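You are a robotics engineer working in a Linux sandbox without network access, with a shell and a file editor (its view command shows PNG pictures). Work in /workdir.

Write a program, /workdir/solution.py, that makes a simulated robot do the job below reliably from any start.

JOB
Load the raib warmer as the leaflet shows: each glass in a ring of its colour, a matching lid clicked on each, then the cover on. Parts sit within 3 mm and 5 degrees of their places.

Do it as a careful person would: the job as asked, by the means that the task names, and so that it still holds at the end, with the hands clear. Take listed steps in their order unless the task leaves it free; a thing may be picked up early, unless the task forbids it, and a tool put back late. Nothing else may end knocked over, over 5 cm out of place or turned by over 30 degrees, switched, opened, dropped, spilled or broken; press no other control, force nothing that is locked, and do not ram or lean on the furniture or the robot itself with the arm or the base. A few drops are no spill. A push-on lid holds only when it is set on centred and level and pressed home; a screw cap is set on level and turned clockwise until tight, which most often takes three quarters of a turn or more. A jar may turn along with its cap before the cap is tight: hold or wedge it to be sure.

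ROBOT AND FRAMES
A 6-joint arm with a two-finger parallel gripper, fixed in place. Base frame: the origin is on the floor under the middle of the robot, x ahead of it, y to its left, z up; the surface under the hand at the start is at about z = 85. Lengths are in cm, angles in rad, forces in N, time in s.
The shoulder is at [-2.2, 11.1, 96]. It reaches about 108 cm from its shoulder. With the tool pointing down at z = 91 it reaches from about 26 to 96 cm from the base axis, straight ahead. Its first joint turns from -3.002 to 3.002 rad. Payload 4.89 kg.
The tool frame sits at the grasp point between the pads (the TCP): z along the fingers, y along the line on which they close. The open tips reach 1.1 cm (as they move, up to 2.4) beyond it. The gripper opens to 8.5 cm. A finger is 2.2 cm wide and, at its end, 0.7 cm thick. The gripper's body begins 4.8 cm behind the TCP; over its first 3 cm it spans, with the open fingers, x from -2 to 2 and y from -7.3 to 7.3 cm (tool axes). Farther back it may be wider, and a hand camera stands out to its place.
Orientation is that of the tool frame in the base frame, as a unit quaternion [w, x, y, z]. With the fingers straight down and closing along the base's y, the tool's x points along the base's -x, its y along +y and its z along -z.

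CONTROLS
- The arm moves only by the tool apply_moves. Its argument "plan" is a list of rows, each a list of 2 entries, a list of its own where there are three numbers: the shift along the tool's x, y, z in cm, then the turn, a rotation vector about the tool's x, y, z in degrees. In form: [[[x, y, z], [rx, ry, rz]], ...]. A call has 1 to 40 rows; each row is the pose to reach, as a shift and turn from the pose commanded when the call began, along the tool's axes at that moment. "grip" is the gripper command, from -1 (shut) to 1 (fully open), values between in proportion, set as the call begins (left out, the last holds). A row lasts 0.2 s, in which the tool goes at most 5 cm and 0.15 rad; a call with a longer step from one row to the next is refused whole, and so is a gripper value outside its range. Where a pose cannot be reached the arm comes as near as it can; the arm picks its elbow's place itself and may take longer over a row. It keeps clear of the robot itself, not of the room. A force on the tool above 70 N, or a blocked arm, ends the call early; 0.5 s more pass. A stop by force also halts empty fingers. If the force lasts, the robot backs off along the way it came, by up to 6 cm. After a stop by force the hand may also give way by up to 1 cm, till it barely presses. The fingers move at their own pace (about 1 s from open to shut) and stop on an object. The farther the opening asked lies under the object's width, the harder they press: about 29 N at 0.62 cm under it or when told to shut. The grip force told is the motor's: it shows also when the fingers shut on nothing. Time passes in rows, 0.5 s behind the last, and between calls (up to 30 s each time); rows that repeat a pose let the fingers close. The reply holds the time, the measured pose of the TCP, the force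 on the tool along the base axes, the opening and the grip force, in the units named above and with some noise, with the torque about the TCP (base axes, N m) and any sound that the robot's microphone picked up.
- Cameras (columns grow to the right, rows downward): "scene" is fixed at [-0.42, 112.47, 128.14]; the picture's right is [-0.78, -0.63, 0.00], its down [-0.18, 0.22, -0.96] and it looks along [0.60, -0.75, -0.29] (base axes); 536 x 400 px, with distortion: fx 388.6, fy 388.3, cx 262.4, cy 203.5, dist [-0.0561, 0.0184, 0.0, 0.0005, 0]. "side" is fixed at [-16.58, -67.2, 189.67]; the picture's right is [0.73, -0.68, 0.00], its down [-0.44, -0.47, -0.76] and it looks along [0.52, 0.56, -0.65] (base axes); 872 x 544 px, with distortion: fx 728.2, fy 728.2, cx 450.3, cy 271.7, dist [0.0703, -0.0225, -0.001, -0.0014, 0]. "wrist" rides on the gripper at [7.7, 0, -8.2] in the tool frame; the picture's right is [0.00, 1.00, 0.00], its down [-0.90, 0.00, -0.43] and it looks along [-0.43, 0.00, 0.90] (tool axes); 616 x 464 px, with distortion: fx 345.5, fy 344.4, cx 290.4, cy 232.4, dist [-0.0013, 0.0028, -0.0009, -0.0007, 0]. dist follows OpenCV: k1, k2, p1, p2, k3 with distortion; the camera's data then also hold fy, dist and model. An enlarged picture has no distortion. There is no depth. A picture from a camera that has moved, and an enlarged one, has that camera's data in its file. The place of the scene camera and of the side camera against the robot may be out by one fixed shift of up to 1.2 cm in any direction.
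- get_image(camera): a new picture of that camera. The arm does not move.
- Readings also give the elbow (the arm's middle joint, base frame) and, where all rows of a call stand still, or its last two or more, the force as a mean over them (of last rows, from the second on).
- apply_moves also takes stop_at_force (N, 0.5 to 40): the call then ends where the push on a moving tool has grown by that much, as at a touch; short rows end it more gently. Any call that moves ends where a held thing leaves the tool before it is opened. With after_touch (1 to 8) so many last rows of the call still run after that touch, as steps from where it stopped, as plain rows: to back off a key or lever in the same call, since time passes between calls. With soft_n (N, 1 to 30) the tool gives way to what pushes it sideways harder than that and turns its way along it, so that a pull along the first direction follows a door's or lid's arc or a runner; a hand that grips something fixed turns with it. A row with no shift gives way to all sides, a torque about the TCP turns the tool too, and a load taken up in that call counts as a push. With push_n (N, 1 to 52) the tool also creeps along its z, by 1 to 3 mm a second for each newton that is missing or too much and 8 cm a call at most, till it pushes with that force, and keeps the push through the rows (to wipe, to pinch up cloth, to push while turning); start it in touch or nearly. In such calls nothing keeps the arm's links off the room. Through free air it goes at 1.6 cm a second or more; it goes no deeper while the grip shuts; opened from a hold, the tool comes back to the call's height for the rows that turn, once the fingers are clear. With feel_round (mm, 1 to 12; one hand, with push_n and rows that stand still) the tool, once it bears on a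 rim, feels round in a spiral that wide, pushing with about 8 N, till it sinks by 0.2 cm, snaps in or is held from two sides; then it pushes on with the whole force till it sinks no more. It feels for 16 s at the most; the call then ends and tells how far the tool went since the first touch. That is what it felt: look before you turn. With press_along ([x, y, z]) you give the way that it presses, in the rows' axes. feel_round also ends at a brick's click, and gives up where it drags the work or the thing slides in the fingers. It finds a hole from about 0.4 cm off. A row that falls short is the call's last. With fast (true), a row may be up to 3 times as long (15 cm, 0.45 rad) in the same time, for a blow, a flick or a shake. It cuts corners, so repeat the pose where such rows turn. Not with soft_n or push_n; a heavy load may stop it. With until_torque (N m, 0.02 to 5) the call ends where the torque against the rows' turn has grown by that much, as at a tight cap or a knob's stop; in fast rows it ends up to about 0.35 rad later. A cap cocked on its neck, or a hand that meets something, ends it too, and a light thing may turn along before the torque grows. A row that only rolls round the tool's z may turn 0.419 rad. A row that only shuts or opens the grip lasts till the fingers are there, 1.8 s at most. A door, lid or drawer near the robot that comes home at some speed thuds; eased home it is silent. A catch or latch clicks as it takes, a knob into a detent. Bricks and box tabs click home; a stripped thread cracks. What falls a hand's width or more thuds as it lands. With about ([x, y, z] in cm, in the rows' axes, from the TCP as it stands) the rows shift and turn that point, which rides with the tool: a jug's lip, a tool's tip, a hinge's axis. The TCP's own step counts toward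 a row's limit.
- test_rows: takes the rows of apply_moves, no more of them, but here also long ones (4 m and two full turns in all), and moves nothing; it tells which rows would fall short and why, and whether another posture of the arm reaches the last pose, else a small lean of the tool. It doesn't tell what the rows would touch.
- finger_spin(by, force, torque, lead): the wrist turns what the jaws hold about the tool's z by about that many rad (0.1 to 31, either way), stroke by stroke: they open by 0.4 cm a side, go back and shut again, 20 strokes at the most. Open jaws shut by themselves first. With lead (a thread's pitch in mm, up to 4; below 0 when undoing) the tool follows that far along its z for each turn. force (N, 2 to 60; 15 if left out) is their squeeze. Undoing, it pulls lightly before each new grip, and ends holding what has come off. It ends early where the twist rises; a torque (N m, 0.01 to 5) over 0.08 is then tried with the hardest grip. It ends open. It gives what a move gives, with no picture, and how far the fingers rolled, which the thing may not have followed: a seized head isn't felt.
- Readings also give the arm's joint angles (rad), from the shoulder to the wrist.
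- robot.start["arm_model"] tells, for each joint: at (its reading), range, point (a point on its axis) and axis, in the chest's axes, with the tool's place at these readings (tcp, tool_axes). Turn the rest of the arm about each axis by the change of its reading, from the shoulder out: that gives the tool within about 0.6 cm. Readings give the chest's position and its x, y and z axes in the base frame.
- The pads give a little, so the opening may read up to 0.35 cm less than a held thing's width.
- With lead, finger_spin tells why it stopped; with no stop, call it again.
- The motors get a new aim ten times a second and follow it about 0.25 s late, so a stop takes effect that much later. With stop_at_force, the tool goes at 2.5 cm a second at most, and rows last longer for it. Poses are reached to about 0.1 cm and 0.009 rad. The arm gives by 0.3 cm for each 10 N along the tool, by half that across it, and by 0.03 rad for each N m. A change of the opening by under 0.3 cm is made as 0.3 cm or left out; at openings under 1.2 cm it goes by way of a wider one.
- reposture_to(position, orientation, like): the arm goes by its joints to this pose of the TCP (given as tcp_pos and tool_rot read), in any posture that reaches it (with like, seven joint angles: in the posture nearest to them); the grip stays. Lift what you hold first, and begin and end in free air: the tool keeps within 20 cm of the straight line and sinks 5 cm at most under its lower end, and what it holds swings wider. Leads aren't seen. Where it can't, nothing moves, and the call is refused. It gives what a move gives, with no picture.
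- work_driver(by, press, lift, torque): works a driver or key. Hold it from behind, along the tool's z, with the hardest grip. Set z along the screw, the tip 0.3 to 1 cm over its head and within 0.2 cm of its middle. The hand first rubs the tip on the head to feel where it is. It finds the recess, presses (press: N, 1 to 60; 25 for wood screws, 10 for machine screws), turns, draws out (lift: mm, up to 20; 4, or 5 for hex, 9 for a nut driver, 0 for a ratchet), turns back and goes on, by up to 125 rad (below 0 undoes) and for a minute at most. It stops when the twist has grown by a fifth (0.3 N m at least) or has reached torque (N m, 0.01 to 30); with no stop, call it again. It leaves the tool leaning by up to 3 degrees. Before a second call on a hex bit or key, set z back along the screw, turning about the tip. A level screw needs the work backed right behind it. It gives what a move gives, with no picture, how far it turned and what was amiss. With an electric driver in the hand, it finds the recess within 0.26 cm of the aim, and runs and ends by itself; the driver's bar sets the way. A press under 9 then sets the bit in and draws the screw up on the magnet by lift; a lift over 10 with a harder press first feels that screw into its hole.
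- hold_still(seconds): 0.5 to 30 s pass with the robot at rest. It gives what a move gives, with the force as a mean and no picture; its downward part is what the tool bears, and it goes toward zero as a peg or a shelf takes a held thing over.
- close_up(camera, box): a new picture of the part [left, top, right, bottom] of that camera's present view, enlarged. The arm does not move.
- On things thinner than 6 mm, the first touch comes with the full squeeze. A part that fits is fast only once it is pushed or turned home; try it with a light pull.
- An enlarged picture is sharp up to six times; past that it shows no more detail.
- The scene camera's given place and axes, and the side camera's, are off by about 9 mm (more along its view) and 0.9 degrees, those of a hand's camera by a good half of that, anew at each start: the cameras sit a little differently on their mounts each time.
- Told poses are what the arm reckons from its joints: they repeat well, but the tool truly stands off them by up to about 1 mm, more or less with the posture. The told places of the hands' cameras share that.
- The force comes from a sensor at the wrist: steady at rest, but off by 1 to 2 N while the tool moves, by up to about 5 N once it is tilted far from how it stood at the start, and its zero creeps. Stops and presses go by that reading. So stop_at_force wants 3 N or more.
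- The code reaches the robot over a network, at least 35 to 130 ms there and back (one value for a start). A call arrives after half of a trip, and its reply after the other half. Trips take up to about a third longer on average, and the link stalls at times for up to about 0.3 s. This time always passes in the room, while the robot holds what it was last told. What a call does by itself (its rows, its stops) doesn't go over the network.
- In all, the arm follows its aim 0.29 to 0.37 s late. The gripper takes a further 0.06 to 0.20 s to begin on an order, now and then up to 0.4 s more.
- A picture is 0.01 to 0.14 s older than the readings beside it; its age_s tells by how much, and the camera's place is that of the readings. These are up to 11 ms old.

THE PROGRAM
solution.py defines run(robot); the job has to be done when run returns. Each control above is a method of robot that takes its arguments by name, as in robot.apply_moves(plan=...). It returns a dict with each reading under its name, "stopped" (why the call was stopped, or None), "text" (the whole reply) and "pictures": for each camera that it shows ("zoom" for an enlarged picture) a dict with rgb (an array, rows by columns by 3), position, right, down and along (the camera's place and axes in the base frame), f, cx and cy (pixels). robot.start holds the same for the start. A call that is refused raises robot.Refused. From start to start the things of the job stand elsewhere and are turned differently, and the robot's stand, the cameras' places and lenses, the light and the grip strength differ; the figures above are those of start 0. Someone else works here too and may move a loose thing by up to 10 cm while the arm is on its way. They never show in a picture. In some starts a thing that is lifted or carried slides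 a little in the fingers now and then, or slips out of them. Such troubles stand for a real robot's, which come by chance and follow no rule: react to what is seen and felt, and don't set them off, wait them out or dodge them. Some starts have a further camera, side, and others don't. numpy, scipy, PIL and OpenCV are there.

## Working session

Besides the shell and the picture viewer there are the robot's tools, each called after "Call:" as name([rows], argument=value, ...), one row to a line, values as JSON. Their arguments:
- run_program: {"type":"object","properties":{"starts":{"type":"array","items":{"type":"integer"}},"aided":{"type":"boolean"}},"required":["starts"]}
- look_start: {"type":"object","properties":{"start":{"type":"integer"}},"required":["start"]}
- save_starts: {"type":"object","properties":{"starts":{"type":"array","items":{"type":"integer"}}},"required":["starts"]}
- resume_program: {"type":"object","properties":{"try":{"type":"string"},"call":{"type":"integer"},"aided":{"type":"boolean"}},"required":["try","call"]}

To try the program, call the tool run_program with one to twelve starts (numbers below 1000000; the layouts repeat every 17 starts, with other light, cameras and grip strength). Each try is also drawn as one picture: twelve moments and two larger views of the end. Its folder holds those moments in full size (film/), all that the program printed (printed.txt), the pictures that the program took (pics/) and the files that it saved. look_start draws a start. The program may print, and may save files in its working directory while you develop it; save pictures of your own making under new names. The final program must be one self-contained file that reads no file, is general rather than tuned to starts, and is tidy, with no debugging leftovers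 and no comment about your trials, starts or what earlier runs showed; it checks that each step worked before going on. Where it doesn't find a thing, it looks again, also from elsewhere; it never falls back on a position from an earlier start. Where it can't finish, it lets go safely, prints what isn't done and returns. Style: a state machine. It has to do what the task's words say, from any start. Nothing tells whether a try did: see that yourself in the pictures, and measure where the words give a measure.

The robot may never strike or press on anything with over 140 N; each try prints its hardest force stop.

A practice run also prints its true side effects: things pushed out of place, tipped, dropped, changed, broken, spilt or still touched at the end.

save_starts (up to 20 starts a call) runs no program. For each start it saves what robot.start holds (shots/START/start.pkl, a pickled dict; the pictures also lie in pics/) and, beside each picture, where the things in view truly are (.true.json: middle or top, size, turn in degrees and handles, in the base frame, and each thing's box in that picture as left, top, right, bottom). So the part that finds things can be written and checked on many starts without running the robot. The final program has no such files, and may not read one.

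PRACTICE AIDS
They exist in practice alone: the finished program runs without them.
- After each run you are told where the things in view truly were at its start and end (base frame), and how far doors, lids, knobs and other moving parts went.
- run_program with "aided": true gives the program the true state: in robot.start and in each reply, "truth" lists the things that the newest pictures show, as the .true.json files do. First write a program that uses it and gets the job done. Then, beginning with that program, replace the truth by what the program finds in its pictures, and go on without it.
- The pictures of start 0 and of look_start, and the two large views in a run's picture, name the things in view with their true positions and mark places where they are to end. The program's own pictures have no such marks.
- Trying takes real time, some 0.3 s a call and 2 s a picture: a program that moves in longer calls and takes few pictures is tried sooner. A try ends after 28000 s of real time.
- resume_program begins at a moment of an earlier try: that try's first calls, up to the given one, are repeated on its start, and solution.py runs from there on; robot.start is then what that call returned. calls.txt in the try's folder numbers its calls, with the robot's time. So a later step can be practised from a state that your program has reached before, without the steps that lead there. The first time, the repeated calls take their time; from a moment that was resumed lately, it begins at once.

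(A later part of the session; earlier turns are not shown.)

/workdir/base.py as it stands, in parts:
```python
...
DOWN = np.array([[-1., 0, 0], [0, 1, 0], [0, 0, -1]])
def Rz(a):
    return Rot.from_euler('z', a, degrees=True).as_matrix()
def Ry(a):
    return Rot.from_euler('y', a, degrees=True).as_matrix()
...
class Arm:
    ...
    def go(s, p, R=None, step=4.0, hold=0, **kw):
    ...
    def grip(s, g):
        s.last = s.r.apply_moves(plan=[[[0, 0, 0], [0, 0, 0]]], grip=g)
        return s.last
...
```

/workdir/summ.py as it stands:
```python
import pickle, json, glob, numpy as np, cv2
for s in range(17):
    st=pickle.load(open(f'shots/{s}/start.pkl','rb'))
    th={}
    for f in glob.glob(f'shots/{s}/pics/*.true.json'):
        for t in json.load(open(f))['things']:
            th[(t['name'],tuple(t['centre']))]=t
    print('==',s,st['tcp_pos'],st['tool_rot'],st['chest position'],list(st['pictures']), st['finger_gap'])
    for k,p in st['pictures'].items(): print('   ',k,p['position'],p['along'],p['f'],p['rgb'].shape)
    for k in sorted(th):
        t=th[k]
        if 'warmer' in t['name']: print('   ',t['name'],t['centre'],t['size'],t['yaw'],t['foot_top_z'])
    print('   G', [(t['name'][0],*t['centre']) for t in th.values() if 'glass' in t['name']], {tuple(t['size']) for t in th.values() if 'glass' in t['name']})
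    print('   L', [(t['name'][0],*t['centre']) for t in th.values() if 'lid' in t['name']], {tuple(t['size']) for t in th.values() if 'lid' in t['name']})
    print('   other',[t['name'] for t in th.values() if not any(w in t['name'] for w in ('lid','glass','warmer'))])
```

View /workdir/pics/leaf.png

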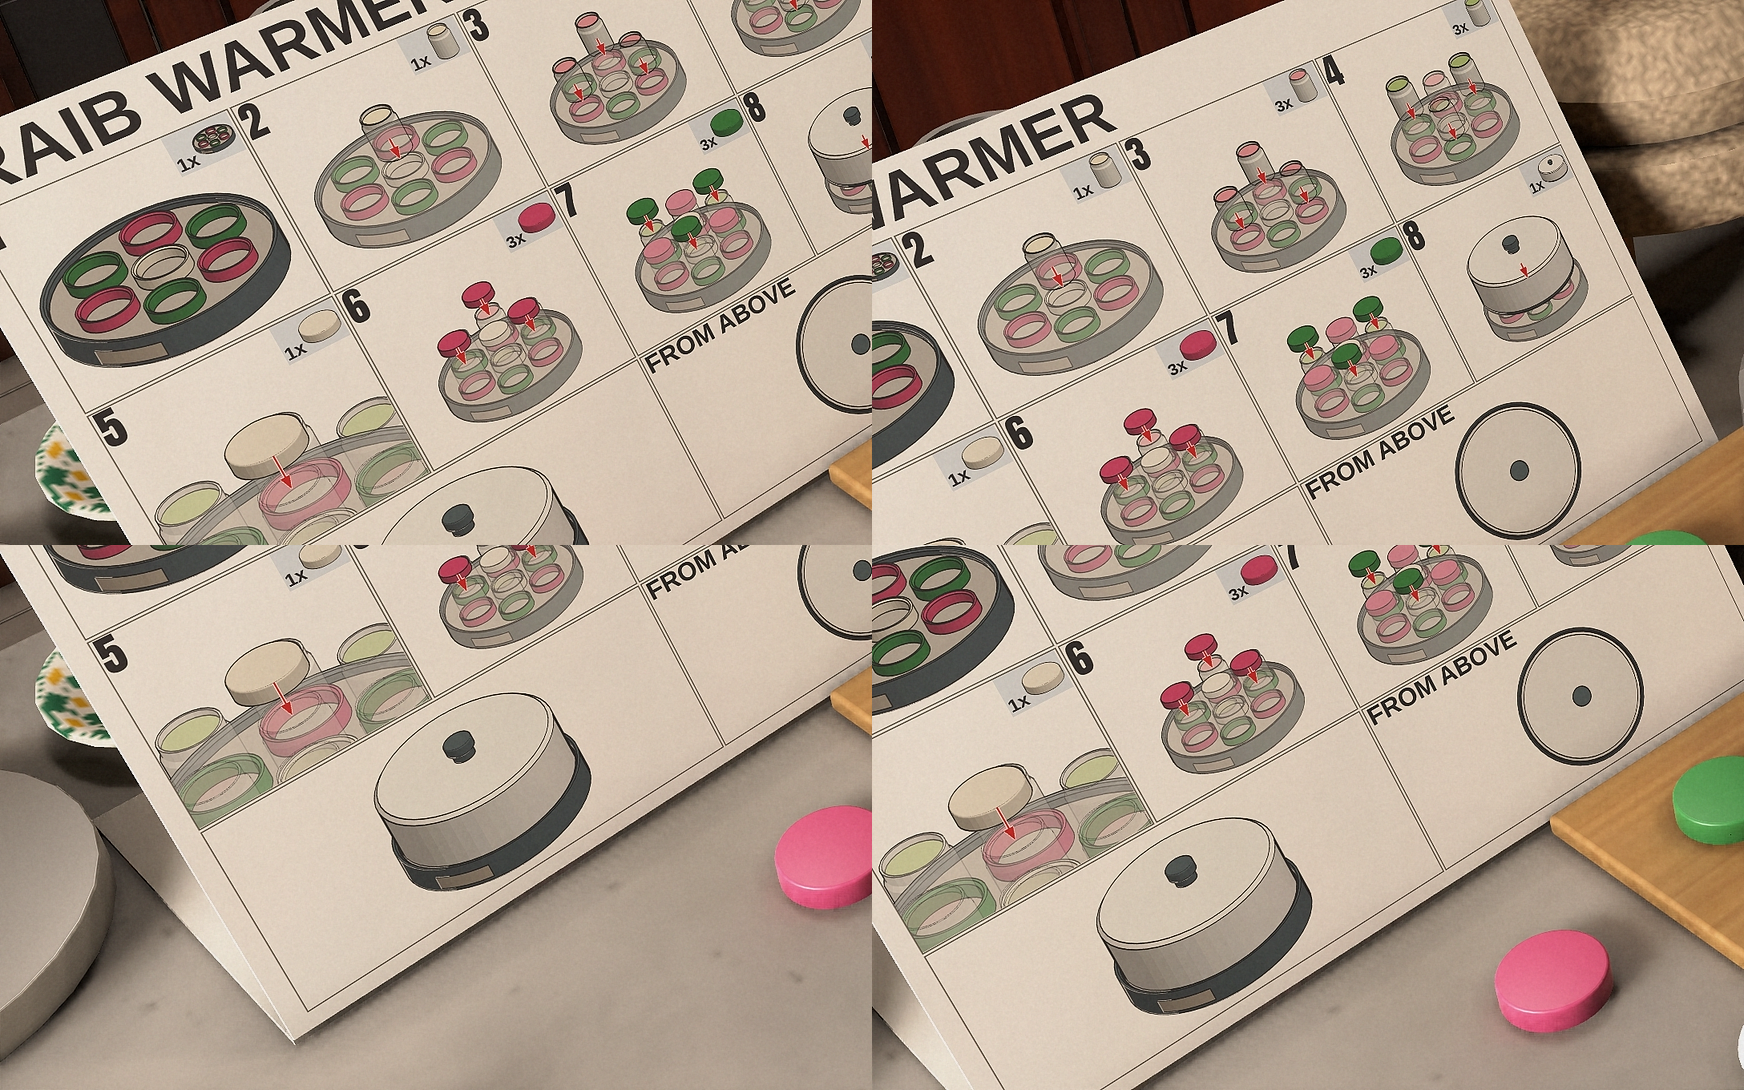

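View /workdir/pics/w.png

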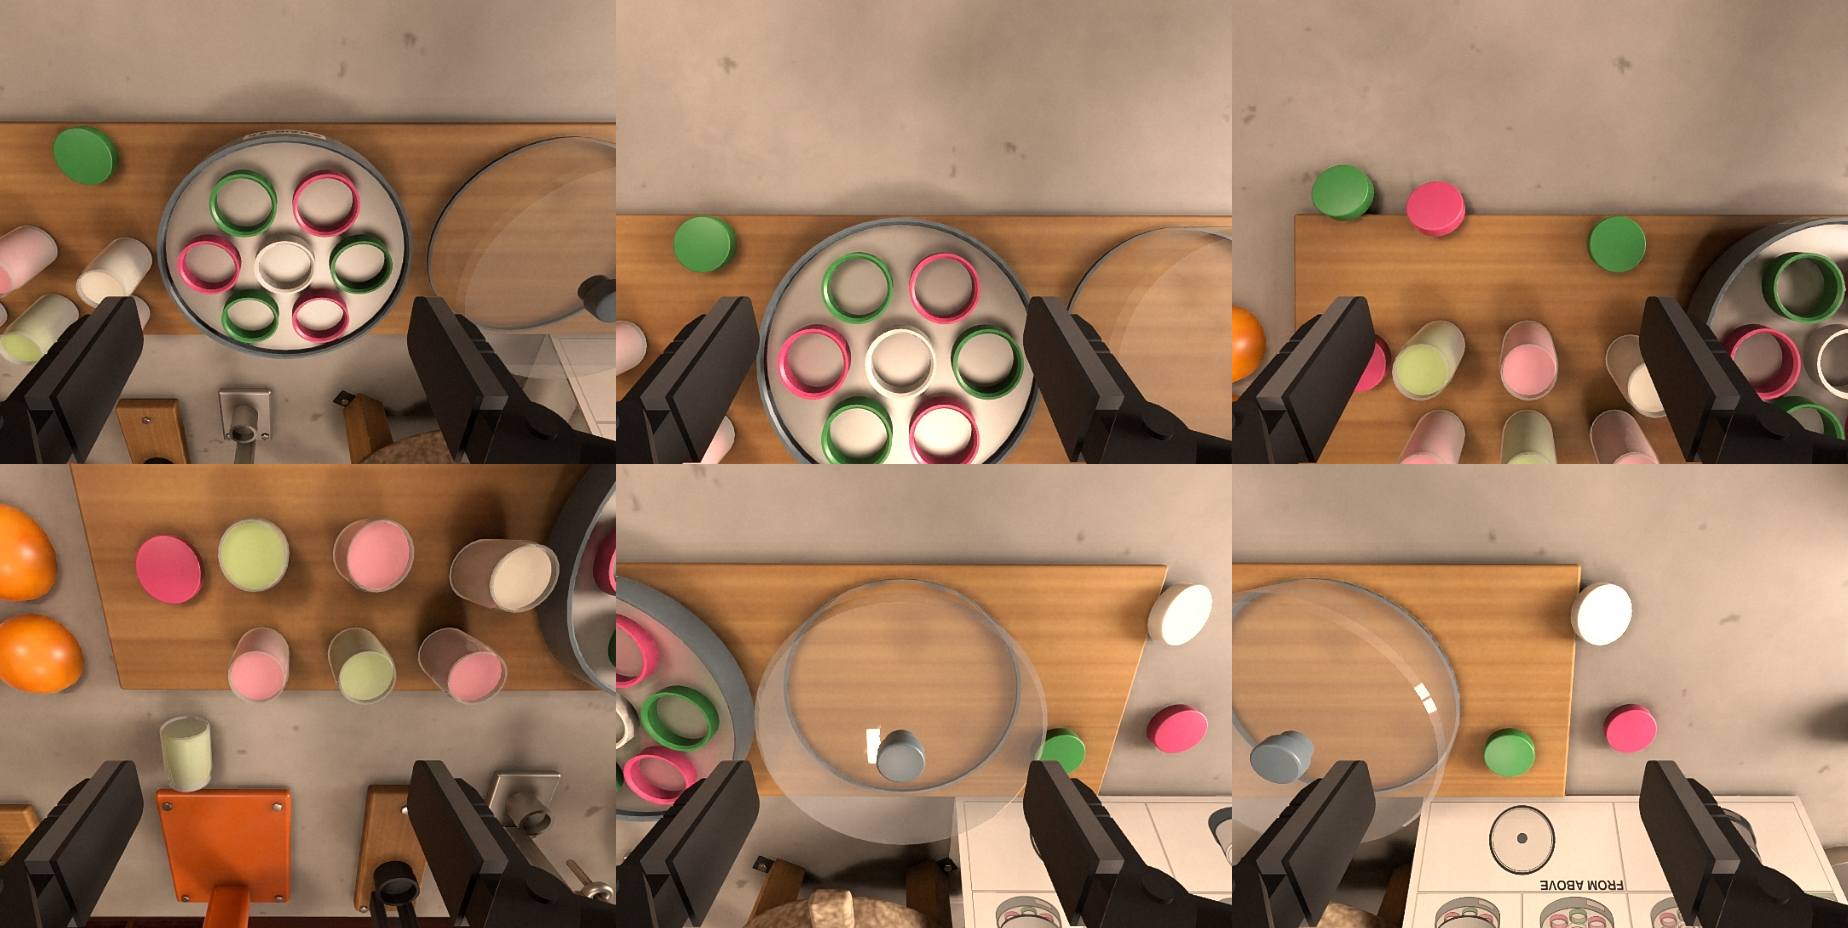

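Call:
save_starts(starts=[17,34,19,22,1000,1001,1002,1003,50004,50005,50006,50007])

```text
shots/17: start.pkl, pics/000_scene.true.json, pics/000_wrist.true.json, pics/000_side.true.json
shots/34: start.pkl, pics/000_scene.true.json, pics/000_wrist.true.json, pics/000_side.true.json
shots/19: start.pkl, pics/000_scene.true.json, pics/000_wrist.true.json, pics/000_side.true.json
shots/22: start.pkl, pics/000_scene.true.json, pics/000_wrist.true.json, pics/000_side.true.json
shots/1000: start.pkl, pics/000_scene.true.json, pics/000_wrist.true.json, pics/000_side.true.json
shots/1001: start.pkl, pics/000_scene.true.json, pics/000_wrist.true.json, pics/000_side.true.json
shots/1002: start.pkl, pics/000_scene.true.json, pics/000_wrist.true.json, pics/000_side.true.json
shots/1003: start.pkl, pics/000_scene.true.json, pics/000_wrist.true.json, pics/000_side.true.json
shots/50004: start.pkl, pics/000_scene.true.json, pics/000_wrist.true.json, pics/000_side.true.json
shots/50005: start.pkl, pics/000_scene.true.json, pics/000_wrist.true.json, pics/000_side.true.json
shots/50006: start.pkl, pics/000_scene.true.json, pics/000_wrist.true.json, pics/000_side.true.json
shots/50007: start.pkl, pics/000_scene.true.json, pics/000_wrist.true.json, pics/000_side.true.json
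```

```bash
cd /workdir; sed -i 's/for s in range(17):/import sys\nfor s in map(int,sys.argv[1:]):/' summ.py; python3 summ.py 17 34 19 22 1000 1001 1002 1003 50004 50005 50006 50007 | grep -v other; cat runs/002_start10/pics/011_zoom.json; echo; cat runs/002_start10/pics/010_wrist.json
```

```text
== 17 [54.75, 11.82, 111.58] [0.0, 0.0, 1.0, 0.0] [0.01, -0.01, 95.99] ['scene', 'wrist', 'side'] 8.52
    scene [ -9.76  98.44 146.8 ] [ 0.6493 -0.6177 -0.4437] 377.8 (400, 536, 3)
    wrist [ 46.99  11.85 119.72] [ 0.4294 -0.0012 -0.9031] 345.5 (464, 616, 3)
    side [117.31  39.31 188.2 ] [-0.5067 -0.1111 -0.8549] 620.4 (544, 872, 3)
    raib warmer [69.2, 11.5, 88.5] [23.2, 23.2, 4.6] -90.0 [86.2, 90.8]
    warmer cover [66.4, 37.5, 91.2] [21.9, 21.9, 10.1] -180.0 [86.2, 96.3]
   G [('w', 71.0, -9.5, 89.3), ('p', 63.0, -14.6, 89.3), ('g', 79.7, -14.1, 89.3), ('p', 62.2, -23.1, 89.3), ('g', 70.6, -18.2, 89.3), ('p', 77.9, -5.7, 89.3), ('g', 72.1, -30.7, 89.3)] {(4.6, 4.6, 6.2)}
   L [('w', 62.5, 66.6, 85.6), ('p', 71.0, 65.6, 85.6), ('g', 69.2, 53.5, 86.8), ('p', 47.8, -14.0, 85.6), ('g', 59.7, -5.0, 86.8), ('p', 64.7, -30.0, 86.8), ('g', 51.1, -28.9, 85.6)] {(5.0, 5.0, 1.3)}
== 34 [48.54, 8.69, 117.57] [0.0, 0.0, 1.0, 0.0] [-0.02, 0.01, 96.0] ['scene', 'wrist', 'side'] 8.53
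    scene [ 33.41 120.75 142.71] [ 0.3078 -0.8335 -0.4588] 450.5 (400, 536, 3)
    wrist [ 40.76   8.7  125.69] [ 4.310e-01  5.000e-04 -9.023e-01] 345.5 (464, 616, 3)
    side [ 28.77  79.64 191.72] [ 0.2931 -0.4605 -0.8379] 524.8 (544, 872, 3)
    raib warmer [69.2, 11.5, 88.5] [23.2, 23.2, 4.6] -90.0 [86.2, 90.8]
    warmer cover [66.4, 37.5, 91.2] [21.9, 21.9, 10.1] -180.0 [86.2, 96.3]
   G [('w', 71.0, -9.5, 89.3), ('p', 63.0, -14.6, 89.3), ('g', 79.7, -14.1, 89.3), ('p', 62.2, -23.1, 89.3), ('g', 70.6, -18.2, 89.3), ('p', 77.9, -5.7, 89.3), ('g', 72.1, -30.7, 89.3)] {(4.6, 4.6, 6.2)}
   L [('w', 62.5, 66.6, 85.6), ('p', 71.0, 65.6, 85.6), ('g', 69.2, 53.5, 86.8), ('p', 47.8, -14.0, 85.6), ('g', 59.7, -5.0, 86.8), ('p', 64.7, -30.0, 86.8), ('g', 51.1, -28.9, 85.6)] {(5.0, 5.0, 1.3)}
== 19 [47.78, -1.93, 118.13] [0.0, -0.001, 1.0, -0.001] [0.0, 0.01, 95.99] ['scene', 'wrist', 'side'] 8.53
    scene [ 13.43 112.32 146.64] [ 0.5227 -0.7196 -0.4571] 399.5 (400, 536, 3)
    wrist [ 40.    -1.98 126.28] [ 4.315e-01  1.000e-04 -9.021e-01] 345.5 (464, 616, 3)
    side [-30.81 153.62 196.29] [ 0.5237 -0.6733 -0.5219] 728.2 (544, 872, 3)
    raib warmer [73.5, 15.9, 88.5] [23.2, 23.2, 4.6] 4.0 [86.2, 90.8]
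    warmer cover [69.2, 42.0, 91.2] [21.9, 21.9, 10.1] -90.0 [86.2, 96.3]
   G [('w', 69.2, -1.0, 89.3), ('p', 77.4, -2.2, 89.3), ('g', 77.4, -9.0, 89.3), ('p', 69.2, -9.0, 89.3), ('g', 69.5, -15.5, 89.3), ('p', 77.4, -17.0, 89.3), ('g', 87.4, -24.7, 87.3)] {(4.6, 4.6, 6.2)}
   L [('w', 61.0, 58.5, 86.8), ('p', 77.4, 58.5, 86.8), ('g', 68.3, 64.0, 86.7), ('p', 58.1, -24.9, 86.8), ('g', 61.0, -1.0, 86.8), ('p', 67.1, -25.8, 86.8), ('g', 58.6, -11.6, 86.8)] {(5.0, 5.0, 1.3)}
== 22 [29.06, 42.18, 116.3] [0.0, 0.0, 1.0, 0.0] [-0.01, -0.01, 96.02] ['scene', 'wrist', 'side'] 8.5
    scene [-54.17  84.87 142.12] [ 0.8558 -0.2758 -0.4377] 419.9 (400, 536, 3)
    wrist [ 21.35  42.06 124.43] [ 4.300e-01 -6.000e-04 -9.028e-01] 345.5 (464, 616, 3)
    side [ -0.45  99.78 185.35] [ 0.295  -0.4387 -0.8488] 430.7 (544, 872, 3)
    raib warmer [54.9, 42.9, 88.5] [23.2, 23.2, 4.6] -45.0 [86.2, 90.8]
    warmer cover [30.5, 55.9, 91.2] [21.9, 21.9, 10.1] 42.0 [86.2, 96.3]
   G [('w', 67.3, 30.5, 89.3), ('p', 73.1, 36.3, 89.3), ('g', 78.8, 30.7, 89.3), ('p', 73.0, 24.9, 89.3), ('g', 77.6, 19.7, 89.3), ('p', 84.4, 25.0, 89.3), ('g', 87.8, 18.7, 89.3)] {(4.6, 4.6, 6.2)}
   L [('w', 17.1, 83.6, 85.6), ('p', 26.8, 82.4, 86.5), ('g', 11.4, 78.3, 85.6), ('p', 61.7, 6.9, 85.6), ('g', 63.0, 22.6, 86.8), ('p', 81.1, 10.4, 86.8), ('g', 75.5, 3.8, 86.5)] {(5.0, 5.0, 1.3)}
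== 1000 [47.37, -30.06, 117.8] [0.0, -0.001, 1.0, 0.0] [-0.01, 0.01, 96.01] ['scene', 'wrist', 'side'] 8.53
    scene [  4.94 136.73 160.46] [ 0.4639 -0.7619 -0.452 ] 506.3 (400, 536, 3)
    wrist [ 39.61 -30.11 125.91] [ 4.303e-01  1.000e-04 -9.026e-01] 345.5 (464, 616, 3)
    side [ 28.99  83.64 182.9 ] [ 0.379  -0.5096 -0.7725] 594.3 (544, 872, 3)
    raib warmer [74.2, 11.5, 88.5] [23.2, 23.2, 4.6] -90.0 [86.2, 90.8]
    warmer cover [74.2, 37.0, 91.2] [21.9, 21.9, 10.1] -90.0 [86.2, 96.3]
   G [('w', 74.2, -6.0, 89.3), ('p', 85.9, -6.3, 89.3), ('g', 82.4, -14.0, 89.3), ('p', 56.6, -33.2, 87.3), ('g', 78.1, -24.4, 89.3), ('p', 91.7, -25.9, 87.3), ('g', 74.9, -14.0, 89.3)] {(4.6, 4.6, 6.2)}
   L [('w', 66.0, 53.5, 86.8), ('p', 72.5, 68.2, 85.6), ('g', 81.1, 53.2, 86.8), ('p', 56.9, -13.5, 85.6), ('g', 67.3, -7.1, 86.8), ('p', 71.2, -32.4, 86.8), ('g', 62.6, -26.1, 86.8)] {(5.0, 5.0, 1.3)}
== 1001 [61.2, -7.85, 116.53] [0.0, -0.001, 1.0, 0.0] [-0.0, 0.03, 96.0] ['scene', 'wrist', 'side'] 8.53
    scene [ 32.26 108.03 137.3 ] [ 0.3839 -0.829  -0.4067] 473.3 (400, 536, 3)
    wrist [ 53.52  -7.76 124.65] [ 0.4309  0.001  -0.9024] 345.5 (464, 616, 3)
    side [  6.09  85.38 211.58] [ 0.4263 -0.4738 -0.7706] 728.2 (544, 872, 3)
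    raib warmer [69.2, 1.5, 88.5] [23.2, 23.2, 4.6] -90.0 [86.2, 90.8]
    warmer cover [69.2, 27.0, 91.2] [21.9, 21.9, 10.1] -90.0 [86.2, 96.3]
   G [('w', 78.3, -43.8, 89.3), ('p', 72.2, -18.1, 89.3), ('g', 80.1, -25.6, 89.3), ('p', 62.2, -35.6, 89.3), ('g', 69.2, -32.0, 89.3), ('p', 80.4, -33.2, 89.3), ('g', 63.6, -42.5, 89.3)] {(4.6, 4.6, 6.2)}
   L [('w', 66.6, 54.9, 85.6), ('p', 76.3, 46.0, 86.8), ('g', 64.0, 42.7, 86.8), ('p', 60.3, -26.7, 86.8), ('g', 61.0, -16.0, 86.8), ('p', 71.0, -42.1, 86.8), ('g', 49.6, -27.0, 85.6)] {(5.0, 5.0, 1.3)}
== 1002 [46.91, 13.6, 112.04] [0.0, 0.0, 1.0, 0.0] [-0.01, -0.01, 96.0] ['scene', 'wrist', 'side'] 8.52
    scene [ 12.55 124.72 131.31] [ 0.4426 -0.8365 -0.3231] 430.2 (400, 536, 3)
    wrist [ 39.24  13.66 120.15] [ 4.305e-01 -5.000e-04 -9.026e-01] 345.5 (464, 616, 3)
    side [-36.21 158.87 198.44] [ 0.4908 -0.6898 -0.5323] 728.2 (544, 872, 3)
    raib warmer [59.2, 16.5, 88.5] [23.2, 23.2, 4.6] -90.0 [86.2, 90.8]
    warmer cover [59.2, 42.0, 91.2] [21.9, 21.9, 10.1] -90.0 [86.2, 96.3]
   G [('w', 61.3, 0.1, 89.3), ('p', 69.8, -0.1, 89.3), ('g', 67.4, -9.0, 89.3), ('p', 58.2, -6.9, 89.3), ('g', 59.2, -17.0, 89.3), ('p', 66.1, -17.5, 89.3), ('g', 69.8, -25.1, 89.3)] {(4.6, 4.6, 6.2)}
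   L [('w', 50.9, 63.3, 86.8), ('p', 67.4, 58.5, 86.8), ('g', 66.5, 69.9, 85.6), ('p', 43.0, -11.7, 85.6), ('g', 47.5, -3.9, 86.8), ('p', 54.7, -25.0, 86.8), ('g', 47.5, -22.0, 86.8)] {(5.0, 5.0, 1.3)}
== 1003 [58.43, 0.49, 112.62] [0.0, 0.0, 1.0, 0.0] [-0.01, 0.03, 96.02] ['scene', 'wrist', 'side'] 8.51
    scene [-36.8  123.72 148.28] [ 0.7109 -0.6179 -0.3359] 506.3 (400, 536, 3)
    wrist [ 50.67   0.52 120.8 ] [ 4.303e-01 -8.000e-04 -9.027e-01] 345.5 (464, 616, 3)
    side [  5.65  72.7  186.39] [ 0.5364 -0.3477 -0.769 ] 664.6 (544, 872, 3)
    raib warmer [69.2, 11.5, 88.5] [23.2, 23.2, 4.6] -90.0 [86.2, 90.8]
    warmer cover [66.4, 37.5, 91.2] [21.9, 21.9, 10.1] -180.0 [86.2, 96.3]
   G [('w', 71.0, -9.5, 89.3), ('p', 63.0, -14.6, 89.3), ('g', 79.7, -14.1, 89.3), ('p', 62.2, -23.1, 89.3), ('g', 70.6, -18.2, 89.3), ('p', 77.9, -5.7, 89.3), ('g', 72.1, -30.7, 89.3)] {(4.6, 4.6, 6.2)}
   L [('w', 62.5, 66.5, 85.6), ('p', 71.1, 65.6, 85.6), ('g', 69.2, 53.5, 86.8), ('p', 47.8, -14.0, 85.6), ('g', 59.7, -5.0, 86.8), ('p', 64.7, -30.0, 86.8), ('g', 51.0, -28.9, 85.6)] {(5.0, 5.0, 1.3)}
== 50004 [49.89, -25.61, 117.09] [0.001, 0.0, 1.0, 0.0] [-0.0, -0.0, 96.0] ['scene', 'wrist', 'side'] 8.53
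    scene [ 17.35 120.31 123.38] [ 0.5068 -0.826  -0.2468] 495.5 (400, 536, 3)
    wrist [ 42.15 -25.71 125.2 ] [ 0.4316 -0.     -0.9021] 345.5 (464, 616, 3)
    side [ 15.24  84.82 181.7 ] [ 0.4584 -0.4995 -0.7351] 672.9 (544, 872, 3)
    raib warmer [64.2, 11.5, 88.5] [23.2, 23.2, 4.6] -90.0 [86.2, 90.8]
    warmer cover [64.2, 37.0, 91.2] [21.9, 21.9, 10.1] -90.0 [86.2, 96.3]
   G [('w', 64.2, -6.0, 89.3), ('p', 81.8, -5.1, 87.3), ('g', 74.8, -14.7, 89.3), ('p', 67.3, -12.1, 89.3), ('g', 64.2, -22.0, 89.3), ('p', 72.4, -24.8, 89.3), ('g', 73.3, -33.9, 89.3)] {(4.6, 4.6, 6.2)}
   L [('w', 67.2, 65.0, 85.6), ('p', 72.4, 53.5, 86.8), ('g', 57.0, 53.9, 86.8), ('p', 44.3, -32.4, 85.6), ('g', 56.0, -6.0, 86.8), ('p', 60.1, -31.4, 86.8), ('g', 51.0, -17.8, 86.4)] {(5.0, 5.0, 1.3)}
== 50005 [41.73, -37.38, 116.72] [0.0, -0.001, 1.0, 0.0] [0.01, 0.0, 96.0] ['scene', 'wrist', 'side'] 8.53
    scene [ 39.93 122.28 132.35] [ 0.2491 -0.8913 -0.3788] 482.2 (400, 536, 3)
    wrist [ 34.1  -37.33 124.87] [ 4.289e-01 -2.000e-04 -9.033e-01] 345.5 (464, 616, 3)
    side [  2.56 124.98 183.06] [ 0.433  -0.6763 -0.5959] 728.2 (544, 872, 3)
    raib warmer [64.2, 11.5, 88.5] [23.2, 23.2, 4.6] -90.0 [86.2, 90.8]
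    warmer cover [64.2, 37.0, 91.2] [21.9, 21.9, 10.1] -90.0 [86.2, 96.3]
   G [('w', 64.2, -6.0, 89.3), ('p', 72.4, -4.4, 89.3), ('g', 71.3, -13.7, 89.3), ('p', 62.7, -18.9, 89.3), ('g', 67.3, -29.4, 89.3), ('p', 72.4, -22.0, 89.3), ('g', 81.5, -32.9, 87.3)] {(4.6, 4.6, 6.2)}
   L [('w', 56.0, 53.5, 86.8), ('p', 62.3, 61.6, 85.6), ('g', 66.3, 52.3, 86.8), ('p', 56.0, -14.0, 86.8), ('g', 56.0, -6.0, 86.8), ('p', 59.7, -30.0, 86.8), ('g', 53.3, -22.1, 86.8)] {(5.0, 5.0, 1.3)}
== 50006 [35.99, 26.41, 115.21] [0.0, -0.001, 1.0, 0.0] [-0.01, 0.01, 96.02] ['scene', 'wrist', 'side'] 8.51
    scene [ -7.6  155.55 151.16] [ 0.4886 -0.789  -0.3726] 506.3 (400, 536, 3)
    wrist [ 28.41  26.33 123.32] [ 0.4312  0.001  -0.9022] 345.5 (464, 616, 3)
    side [-52.43 204.49 223.68] [ 0.4746 -0.7067 -0.5248] 728.2 (544, 872, 3)
    raib warmer [57.6, 27.7, 88.5] [23.2, 23.2, 4.6] -2.0 [86.2, 90.8]
    warmer cover [64.2, 52.0, 91.2] [21.9, 21.9, 10.1] -90.0 [86.2, 96.3]
   G [('w', 64.2, 9.0, 89.3), ('p', 71.1, 9.4, 89.3), ('g', 75.0, -0.1, 89.3), ('p', 64.2, 1.0, 89.3), ('g', 64.2, -7.0, 89.3), ('p', 74.0, -11.6, 89.3), ('g', 66.6, -13.8, 89.3)] {(4.6, 4.6, 6.2)}
   L [('w', 61.6, 68.2, 86.8), ('p', 72.4, 68.5, 86.8), ('g', 68.7, 80.6, 85.6), ('p', 51.9, -15.7, 86.8), ('g', 55.0, 2.8, 86.8), ('p', 59.7, -15.0, 86.8), ('g', 40.8, -1.3, 85.6)] {(5.0, 5.0, 1.3)}
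== 50007 [59.43, -14.22, 115.69] [0.001, 0.0, 1.0, -0.001] [0.0, -0.0, 96.0] ['scene', 'wrist', 'side'] 8.53
    scene [  4.42 152.34 154.11] [ 0.4448 -0.8016 -0.3995] 506.3 (400, 536, 3)
    wrist [ 51.75 -14.29 123.81] [ 0.4311 -0.0033 -0.9023] 345.5 (464, 616, 3)
    side [ 14.07  96.41 175.54] [ 0.4791 -0.5313 -0.6987] 644.4 (544, 872, 3)
    raib warmer [69.2, 21.5, 88.5] [23.2, 23.2, 4.6] -90.0 [86.2, 90.8]
    warmer cover [69.2, 47.0, 91.2] [21.9, 21.9, 10.1] -90.0 [86.2, 96.3]
   G [('w', 70.5, 5.4, 89.3), ('p', 77.4, 4.0, 89.3), ('g', 77.4, -4.0, 89.3), ('p', 69.2, -4.0, 89.3), ('g', 69.2, -12.0, 89.3), ('p', 77.4, -12.0, 89.3), ('g', 87.5, -19.6, 87.3)] {(4.6, 4.6, 6.2)}
   L [('w', 61.1, 70.5, 86.3), ('p', 72.7, 74.6, 85.6), ('g', 74.8, 62.5, 86.8), ('p', 56.7, -12.3, 86.7), ('g', 59.9, 3.9, 86.8), ('p', 70.5, -19.0, 86.8), ('g', 55.3, -20.8, 86.3)] {(5.0, 5.0, 1.3)}
{"position": [58.42, 21.56, 118.67], "right": [-0.003, 1.0, -0.0004], "down": [1.0, 0.003, 0.0026], "along": [0.0026, -0.0004, -1.0], "f": 529.9, "cx": 308.2, "cy": 234.2, "age_s": 0.028}
{"position": [58.42, 21.56, 118.67], "right": [-0.003, 1.0, -0.0005], "down": [1.0, 0.003, 0.0029], "along": [0.0029, -0.0005, -1.0], "f": 345.5, "cx": 290.4, "cy": 232.4, "fy": 344.4, "dist": [-0.0013, 0.0028, -0.0009, -0.0007, 0], "model": "radial", "age_s": 0.035}
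```

View /workdir/runs/002_start10/pics/011_zoom.png

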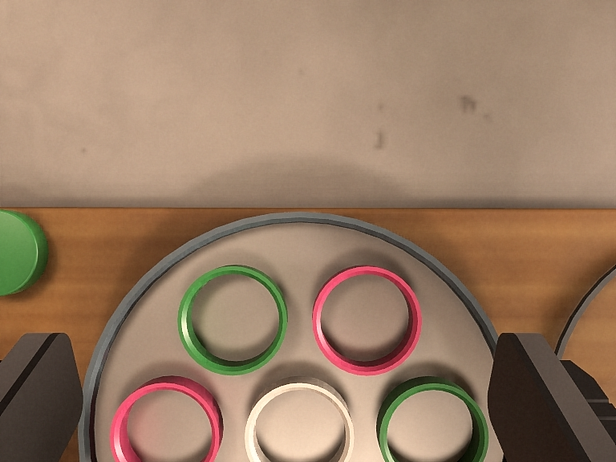

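```bash
cd /workdir; cat base.py > solution.py; cat >> solution.py <<'E'
LOG=[]
def snap(robot, tag, box=None):
    o = robot.get_image(camera='wrist') if box is None else robot.close_up(camera='wrist', box=box)
    LOG.append((tag, {k: v for k, v in o.items()}))
    return o
def view(a, target, yaw, lean, dist):
    R = Rz(yaw) @ Ry(lean) @ DOWN
    cam = R @ np.array([7.7, 0, -8.2]); along = R @ np.array([-0.43, 0, 0.903])
    p = np.array(target) - along * dist - cam
    o = a.go(p, R, hold=1)
    print('view', yaw, lean, np.round(p,1), o['stopped'], o['tcp_pos'], o['joint angles'])
    return o
def run(robot):
    a = Arm(robot)
    W = [69.2, 21.5, 90]
    for yaw, lean, d in ((0,0,26),(0,25,26),(60,10,26),(120,10,26),(-60,10,26),(-120,10,26),(0,-15,26),(0,10,20),(0,10,34)):
        if yaw==-60: view(a, W, 0, 10, 28)
        view(a, W, yaw, lean, d); o=snap(robot, 'warmer')
    print(list(o))
    view(a, W, 0, 0, 24); snap(robot,'wz',[190,130,390,280]); snap(robot,'wz',[190,300,390,450]); 
    # lying glass
    a.go([75,-10,112], DOWN)
    view(a,[87.5,-19.7,87.3],0,0,26); snap(robot,'lying'); snap(robot,'lyingz',[220,170,360,290])
    view(a,[87.5,-19.7,87.3],0,-15,32); snap(robot,'lying'); snap(robot,'lyingz',[220,170,360,290])
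    view(a,[95,-19.7,95],0,-25,40); snap(robot,'press')
    view(a,[95,-19.7,95],-40,-25,40); snap(robot,'press')
    a.go([60,-10,112], DOWN)
    view(a,[56,-16,86.5],0,0,20); snap(robot,'lids')
    view(a,[56,-16,86.5],80,0,20); snap(robot,'lids')
    # touch the counter
    a.go([48,20,95], DOWN)
    for g in (1,0.6,0.3,0.1,-0.4,-1):
        o=a.grip(g); snap(robot,'grip%.1f'%g)
        a.go([48,20,88.5], DOWN)
        o=a.go([48,20,85], DOWN, step=0.15, stop_at_force=4)
        print(g, o['text'].replace('\n',' | '))
        o=robot.hold_still(seconds=0.5); print('  still', o['tcp_pos'], o['force'])
        a.go([48,20,92], DOWN); print('  after', a.last['tcp_pos'], a.last['tool_rot'])
    a.go([48,20,110],DOWN)
    o=robot.test_rows(plan=[[[-60,0,10],[0,0,0]]]); print(o)
    o=robot.test_rows(plan=[[[-10,0,10],[0,0,0]]]); print(o)
    for cam in ('side','scene'):
        o=robot.get_image(camera=cam)
    pickle.dump(LOG, open('log.pkl','wb'))
E
```

```text
(no output)
```

Call:
run_program(starts=[10], aided=true)

```text
start 10: the program ran to its end; ended at 105 s after 80 calls; force stops 0; side effects: none; picture: runs/004_start10/film.png
truly, at the start (base frame, cm): raib warmer middle [69.2, 21.5, 88.5], turned -90.0 degrees; white raib glass middle [70.5, 5.4, 89.3], turned -34.0 degrees; pink raib glass middle [77.4, 4.0, 89.3], turned -90.0 degrees; green raib glass middle [77.4, -4.0, 89.3], turned -90.0 degrees; pink raib glass middle [69.2, -4.0, 89.3], turned -90.0 degrees; green raib glass middle [69.2, -12.0, 89.3], turned -90.0 degrees; pink raib glass middle [77.4, -12.0, 89.3], turned -90.0 degrees; green raib glass middle [87.5, -19.7, 87.3], turned -93.0 degrees; warmer cover middle [69.2, 47.0, 91.2], turned -90.0 degrees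; white lid middle [61.1, 70.4, 86.3], turned -164.0 degrees; pink lid middle [72.7, 74.6, 85.6], turned -116.0 degrees; green lid middle [74.8, 62.5, 86.8], turned 74.0 degrees; pink lid middle [56.7, -12.3, 86.7], turned 40.0 degrees; green lid middle [59.9, 3.9, 86.8], turned -99.0 degrees; pink lid middle [70.5, -19.0, 86.8], turned 153.0 degrees; green lid middle [55.2, -20.8, 86.3], turned 166.0 degrees
truly, at the end (base frame, cm): raib warmer middle [69.2, 21.5, 88.5], turned -90.0 degrees; white raib glass middle [70.5, 5.4, 89.3], turned -34.0 degrees; pink raib glass middle [77.4, 4.0, 89.3], turned -90.0 degrees; green raib glass middle [77.4, -4.0, 89.3], turned -90.0 degrees; pink raib glass middle [69.2, -4.0, 89.3], turned -90.0 degrees; green raib glass middle [69.2, -12.0, 89.3], turned -90.0 degrees; pink raib glass middle [77.4, -12.0, 89.3], turned -90.0 degrees; green raib glass middle [87.5, -19.7, 87.3], turned -93.0 degrees; warmer cover middle [69.2, 47.0, 91.2], turned -90.0 degrees; white lid middle [61.1, 70.4, 86.3], turned -164.0 degrees; pink lid middle [72.7, 74.6, 85.6], turned -116.0 degrees; green lid middle [74.8, 62.5, 86.8], turned 74.0 degrees; pink lid middle [56.7, -12.3, 86.7], turned 40.0 degrees; green lid middle [59.9, 3.9, 86.8], turned -99.0 degrees; pink lid middle [70.5, -19.0, 86.8], turned 153.0 degrees; green lid middle [55.2, -20.8, 86.3], turned 166.0 degrees
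 86.8], 'size': [5.0, 5.0, 1.3], 'yaw': 153.0, 'tilt': 0, 'foot_top_z': [86.2, 87.5]}, {'name': 'green lid', 'centre': [55.2, -20.8, 86.3], 'size': [5.0, 5.0, 1.3], 'yaw': 166.0, 'tilt': 16, 'foot_top_z': [84.8, 87.8]}], 'pictures': {}}
{'stopped': None, 'text': 'every row is in reach', 'every row is in reach': '', 'truth': [{'name': 'raib warmer', 'centre': [69.2, 21.5, 88.5], 'size': [23.2, 23.2, 4.6], 'yaw': -90.0, 'tilt': 0, 'foot_top_z': [86.2, 90.8]}, {'name': 'white raib glass', 'centre': [70.5, 5.4, 89.3], 'size': [4.6, 4.6, 6.2], 'yaw': -34.0, 'tilt': 0, 'foot_top_z': [86.2, 92.4]}, {'name': 'pink raib glass', 'centre': [77.4, 4.0, 89.3], 'size': [4.6, 4.6, 6.2], 'yaw': -90.0, 'tilt': 0, 'foot_top_z': [86.2, 92.4]}, {'name': 'green raib glass', 'centre': [77.4, -4.0, 89.3], 'size': [4.6, 4.6, 6.2], 'yaw': -90.0, 'tilt': 0, 'foot_top_z': [86.2, 92.4]}, {'name': 'pink raib glass', 'centre': [69.2, -4.0, 89.3], 'size': [4.6, 4.6, 6.2], 'yaw': -90.0, 'tilt': 0, 'foot_top_z': [86.2, 92.4]}, {'name': 'green raib glass', 'centre': [69.2, -12.0, 89.3], 'size': [4.6, 4.6, 6.2], 'yaw': -90.0, 'tilt': 0, 'foot_top_z': [86.2, 92.4]}, {'name': 'pink raib glass', 'centre': [77.4, -12.0, 89.3], 'size': [4.6, 4.6, 6.2], 'yaw': -90.0, 'tilt': 0, 'foot_top_z': [86.2, 92.4]}, {'name': 'green raib glass', 'centre': [87.5, -19.7, 87.3], 'size': [4.6, 4.6, 6.2], 'yaw': -93.0, 'tilt': 90, 'foot_top_z': [84.1, 90.4]}, {'name': 'warmer cover', 'centre': [69.2, 47.0, 91.2], 'size': [21.9, 21.9, 10.1], 'yaw': -90.0, 'tilt': 0, 'foot_top_z': [86.2, 96.3]}, {'name': 'white lid', 'centre': [61.1, 70.4, 86.3], 'size': [5.0, 5.0, 1.3], 'yaw': -164.0, 'tilt': 16, 'foot_top_z': [84.8, 87.8]}, {'name': 'pink lid', 'centre': [72.7, 74.6, 85.6], 'size': [5.0, 5.0, 1.3], 'yaw': -116.0, 'tilt': 0, 'foot_top_z':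 [85.0, 86.3]}, {'name': 'green lid', 'centre': [74.8, 62.5, 86.8], 'size': [5.0, 5.0, 1.3], 'yaw': 74.0, 'tilt': 0, 'foot_top_z': [86.2, 87.5]}, {'name': 'pink lid', 'centre': [56.7, -12.3, 86.7], 'size': [5.0, 5.0, 1.3], 'yaw': 40.0, 'tilt': 25, 'foot_top_z': [84.6, 88.8]}, {'name': 'green lid', 'centre': [59.9, 3.9, 86.8], 'size': [5.0, 5.0, 1.3], 'yaw': -99.0, 'tilt': 0, 'foot_top_z': [86.2, 87.5]}, {'name': 'pink lid', 'centre': [70.5, -19.0, 86.8], 'size': [5.0, 5.0, 1.3], 'yaw': 153.0, 'tilt': 0, 'foot_top_z': [86.2, 87.5]}, {'name': 'green lid', 'centre': [55.2, -20.8, 86.3], 'size': [5.0, 5.0, 1.3], 'yaw': 166.0, 'tilt': 16, 'foot_top_z': [84.8, 87.8]}], 'pictures': {}}
```

```bash
cd /workdir; ls runs/003*/ runs/003*/pics | head -80; cat runs/003*/printed.txt
```

```text
ls: cannot access 'runs/003*/': No such file or directory
ls: cannot access 'runs/003*/pics': No such file or directory
cat: 'runs/003*/printed.txt': No such file or directory
```

```bash
cd /workdir; ls runs/004*/ ; cut -c1-520 runs/004*/printed.txt; python3 - <<'E'
import pickle, cv2, numpy as np
L=pickle.load(open('/workdir/runs/004_start10/log.pkl','rb'))
print([t for t,_ in L])
ims=[list(o['pictures'].values())[0]['rgb'][:,:,::-1] for t,o in L]
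print([i.shape for i in ims])
def pad(i):
    o=np.zeros((464,616,3),np.uint8); o[:i.shape[0],:i.shape[1]]=i[:464,:616]; return o
ims=[pad(i) for i in ims]
cv2.imwrite('/workdir/pics/a.png',np.vstack([np.hstack(ims[9:12]),np.hstack(ims[12:15]),np.hstack(ims[15:18])]))
E
```

```text
calls.txt
film
film.png
log.pkl
pics
printed.txt
solution.py
view 0 0 [ 65.7  21.5 105.3] None [65.71, 21.52, 105.22] [0.133, 0.323, 0.0, 1.424, 1.747, 1.571, 0.134]
view 0 25 [ 72.5  21.5 105.3] None [72.42, 21.47, 105.31] [0.105, 0.806, 0.0, 0.609, 0.981, 1.527, 0.093]
view 60 10 [ 68.8  20.8 105.7] None [68.8, 20.82, 105.65] [0.166, 0.468, 0.0, 1.187, 1.538, 1.703, -0.874]
view 120 10 [ 69.6  20.8 105.7] None [69.61, 20.81, 105.67] [0.175, 0.391, 0.0, 1.344, 1.794, 1.733, -1.925]
view 0 10 [ 67.9  21.5 107.6] None [67.91, 21.49, 107.61] [0.12, 0.468, 0.0, 1.124, 1.419, 1.548, 0.115]
view -60 10 [ 68.8  22.2 105.7] None [68.78, 22.18, 105.63] [0.079, 0.417, 0.0, 1.271, 1.614, 1.415, 1.117]
view -120 10 [ 69.6  22.2 105.7] None [69.61, 22.2, 105.63] [0.082, 0.346, 0.0, 1.417, 1.862, 1.424, 2.187]
view 0 -15 [ 61.9  21.5 103.9] None [61.82, 21.53, 103.88] [0.159, 0.138, 0.0, 1.782, 2.178, 1.613, 0.157]
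view 0 10 [70.  21.5 99.9] None [70.01, 21.43, 99.91] [0.115, 0.539, 0.0, 1.211, 1.578, 1.55, 0.115]
view 0 10 [ 66.3  21.5 113.4] None [66.23, 21.5, 113.37] [0.124, 0.431, 0.0, 1.03, 1.288, 1.55, 0.124]
['stopped', 'text', 'taken', 'truth', 'pictures']
view 0 0 [ 66.6  21.5 103.5] None [66.52, 21.54, 103.45] [0.131, 0.349, 0.0, 1.433, 1.78, 1.569, 0.133]
view 0 0 [ 84.  -19.7 102.6] None [83.98, -19.71, 102.55] [-0.415, 0.791, 0.0, 0.759, 1.546, 1.569, -0.414]
view 0 -15 [ 76.3 -19.7 105.7] None [76.2, -19.67, 105.67] [-0.499, 0.422, 0.0, 1.354, 2.011, 1.449, -0.483]
view 0 -25 [ 74.6 -19.7 116.3] None [74.56, -19.66, 116.26] [-0.546, 0.278, 0.0, 1.356, 2.014, 1.347, -0.497]
view -40 -25 [ 79.4  -6.6 116.3] None [79.35, -6.59, 116.26] [-0.208, 0.379, 0.0, 1.218, 1.986, 1.77, 0.45]
view 0 0 [ 55.1 -16.   96.4] None [55.04, -15.97, 96.34] [-0.578, 0.115, 0.0, 1.923, 2.035, 1.569, -0.578]
view 80 0 [ 55.8 -16.9  96.4] None [55.75, -16.84, 96.33] [-0.586, 0.136, 0.0, 1.899, 2.032, 1.567, -1.979]
1 clock: 60.2 | tcp_pos: [47.96, 19.98, 86.07] | tool_rot: [0.0, 0.0, 1.0, 0.0] | force: [0.1, -0.1, 0.7] | ft_torque: [0.06, 0.0, -0.01] | finger_gap: 8.51 | gripper_force: 0.3 | joint angles: [0.152, 0.161, 0.0, 2.196, 2.354, 1.571, 0.152] | elbow: [12.61, 1.71, 138.0] | joints allow a turn about the tool's z of: [2.793, -3.142] | chest position: [0.01, -0.01, 96.01] | chest axes: [[1.0, 0.0, 0.0], [0.0, 1.0, 0.0], [0.0, 0.0, 1.0]] | stopped in row 19: the force on the tool changed by as much as was asked; the co
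  still [47.96, 19.98, 86.07] [-0.1, -0.1, 0.8]
  after [48.02, 20.02, 92.03] [0.0, 0.0, 1.0, 0.001]
0.6 clock: 68.9 | tcp_pos: [47.97, 20.02, 86.67] | tool_rot: [0.0, 0.0, 1.0, 0.0] | force: [0.1, -0.4, 0.2] | ft_torque: [0.09, 0.01, 0.02] | finger_gap: 6.84 | gripper_force: 0.0 | joint angles: [0.152, 0.148, 0.0, 2.187, 2.335, 1.571, 0.152] | elbow: [12.1, 1.57, 137.99] | joints allow a turn about the tool's z of: [2.793, -3.142] | chest position: [0.01, -0.01, 96.01] | chest axes: [[1.0, 0.0, 0.0], [0.0, 1.0, 0.0], [0.0, 0.0, 1.0]] | stopped in row 15: the force on the tool changed by as much as was asked; the 
  still [47.97, 20.02, 86.67] [0.0, -0.6, 0.1]
  after [48.0, 20.03, 92.03] [0.0, 0.0, 1.0, 0.001]
0.3 clock: 77.0 | tcp_pos: [48.0, 20.03, 86.99] | tool_rot: [0.0, 0.0, 1.0, 0.0] | force: [0.4, -0.6, 0.1] | ft_torque: [0.11, 0.05, 0.02] | finger_gap: 5.53 | gripper_force: 0.0 | joint angles: [0.152, 0.143, 0.0, 2.183, 2.327, 1.571, 0.152] | elbow: [11.9, 1.58, 138.1] | joints allow a turn about the tool's z of: [2.793, -3.142] | chest position: [0.01, -0.01, 96.01] | chest axes: [[1.0, 0.0, 0.0], [0.0, 1.0, 0.0], [0.0, 0.0, 1.0]] | stopped in row 12: the force on the tool changed by as much as was asked; the co
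  still [48.01, 20.03, 87.0] [0.5, -0.5, 0.1]
  after [48.01, 20.03, 92.0] [0.0, 0.0, 1.0, 0.001]
0.1 clock: 85.0 | tcp_pos: [48.02, 20.02, 87.13] | tool_rot: [0.0, 0.0, 1.0, 0.0] | force: [0.1, -0.2, 0.3] | ft_torque: [0.02, 0.02, 0.03] | finger_gap: 4.71 | gripper_force: 0.1 | joint angles: [0.152, 0.14, 0.0, 2.182, 2.321, 1.571, 0.152] | elbow: [11.81, 1.58, 138.11] | joints allow a turn about the tool's z of: [2.793, -3.142] | chest position: [0.01, -0.01, 96.01] | chest axes: [[1.0, 0.0, 0.0], [0.0, 1.0, 0.0], [0.0, 0.0, 1.0]] | stopped in row 12: the force on the tool changed by as much as was asked; the 
  still [48.02, 20.02, 87.13] [0.0, -0.2, 0.1]
  after [47.99, 19.96, 91.97] [0.0, 0.0, 1.0, 0.001]
-0.4 clock: 93.0 | tcp_pos: [48.03, 19.98, 87.38] | tool_rot: [0.0, 0.0, 1.0, 0.0] | force: [0.4, -0.5, 0.4] | ft_torque: [0.09, 0.05, 0.03] | finger_gap: 2.53 | gripper_force: 0.0 | joint angles: [0.152, 0.134, 0.0, 2.18, 2.314, 1.571, 0.152] | elbow: [11.49, 1.6, 138.09] | joints allow a turn about the tool's z of: [2.793, -3.142] | chest position: [0.01, -0.01, 96.01] | chest axes: [[1.0, 0.0, 0.0], [0.0, 1.0, 0.0], [0.0, 0.0, 1.0]] | stopped in row 10: the force on the tool changed by as much as was asked; the 
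  still [48.04, 19.98, 87.38] [0.3, -0.6, 0.1]
  after [47.96, 19.99, 91.96] [0.0, 0.0, 1.0, 0.001]
-1 clock: 100.6 | tcp_pos: [47.95, 19.98, 87.38] | tool_rot: [0.0, 0.0, 1.0, 0.0] | force: [0.1, -0.5, 0.1] | ft_torque: [0.07, 0.0, 0.03] | finger_gap: 0.0 | gripper_force: 24.5 | joint angles: [0.152, 0.134, 0.0, 2.18, 2.314, 1.571, 0.152] | elbow: [11.5, 1.5, 138.11] | joints allow a turn about the tool's z of: [2.793, -3.142] | chest position: [0.01, -0.01, 96.01] | chest axes: [[1.0, 0.0, 0.0], [0.0, 1.0, 0.0], [0.0, 0.0, 1.0]] | stopped in row 10: the force on the tool changed by as much as was asked; the com
  still [47.95, 19.98, 87.38] [0.1, -0.3, 0.0]
  after [47.96, 19.99, 91.99] [0.0, 0.0, 1.0, 0.0]
{'stopped': None, 'text': 'would fall short: row 1 (row 1: joint 3 at its end (1 is at the shoulder); short by 17.8 cm and 0.0 rad; no clear posture reaches the last pose from here)', 'would fall short': 'row 1 (row 1: joint 3 at its end (1 is at the shoulder); short by 17.8 cm and 0.0 rad; no clear posture reaches the last pose from here)', 'truth': [{'name': 'raib warmer', 'centre': [69.2, 21.5, 88.5], 'size': [23.2, 23.2, 4.6], 'yaw': -90.0, 'tilt': 0, 'foot_top_z': [86.2, 90.8]}, {'name': 'white raib glass', 'c
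{'stopped': None, 'text': 'every row is in reach', 'every row is in reach': '', 'truth': [{'name': 'raib warmer', 'centre': [69.2, 21.5, 88.5], 'size': [23.2, 23.2, 4.6], 'yaw': -90.0, 'tilt': 0, 'foot_top_z': [86.2, 90.8]}, {'name': 'white raib glass', 'centre': [70.5, 5.4, 89.3], 'size': [4.6, 4.6, 6.2], 'yaw': -34.0, 'tilt': 0, 'foot_top_z': [86.2, 92.4]}, {'name': 'pink raib glass', 'centre': [77.4, 4.0, 89.3], 'size': [4.6, 4.6, 6.2], 'yaw': -90.0, 'tilt': 0, 'foot_top_z': [86.2, 92.4]}, {'name': 'green raib g
['warmer', 'warmer', 'warmer', 'warmer', 'warmer', 'warmer', 'warmer', 'warmer', 'warmer', 'wz', 'wz', 'lying', 'lyingz', 'lying', 'lyingz', 'press', 'press', 'lids', 'lids', 'grip1.0', 'grip0.6', 'grip0.3', 'grip0.1', 'grip-0.4', 'grip-1.0']
[(464, 616, 3), (464, 616, 3), (464, 616, 3), (464, 616, 3), (464, 616, 3), (464, 616, 3), (464, 616, 3), (464, 616, 3), (464, 616, 3), (462, 616, 3), (462, 616, 3), (464, 616, 3), (462, 616, 3), (464, 616, 3), (462, 616, 3), (464, 616, 3), (464, 616, 3), (464, 616, 3), (464, 616, 3), (464, 616, 3), (464, 616, 3), (464, 616, 3), (464, 616, 3), (464, 616, 3), (464, 616, 3)]
```

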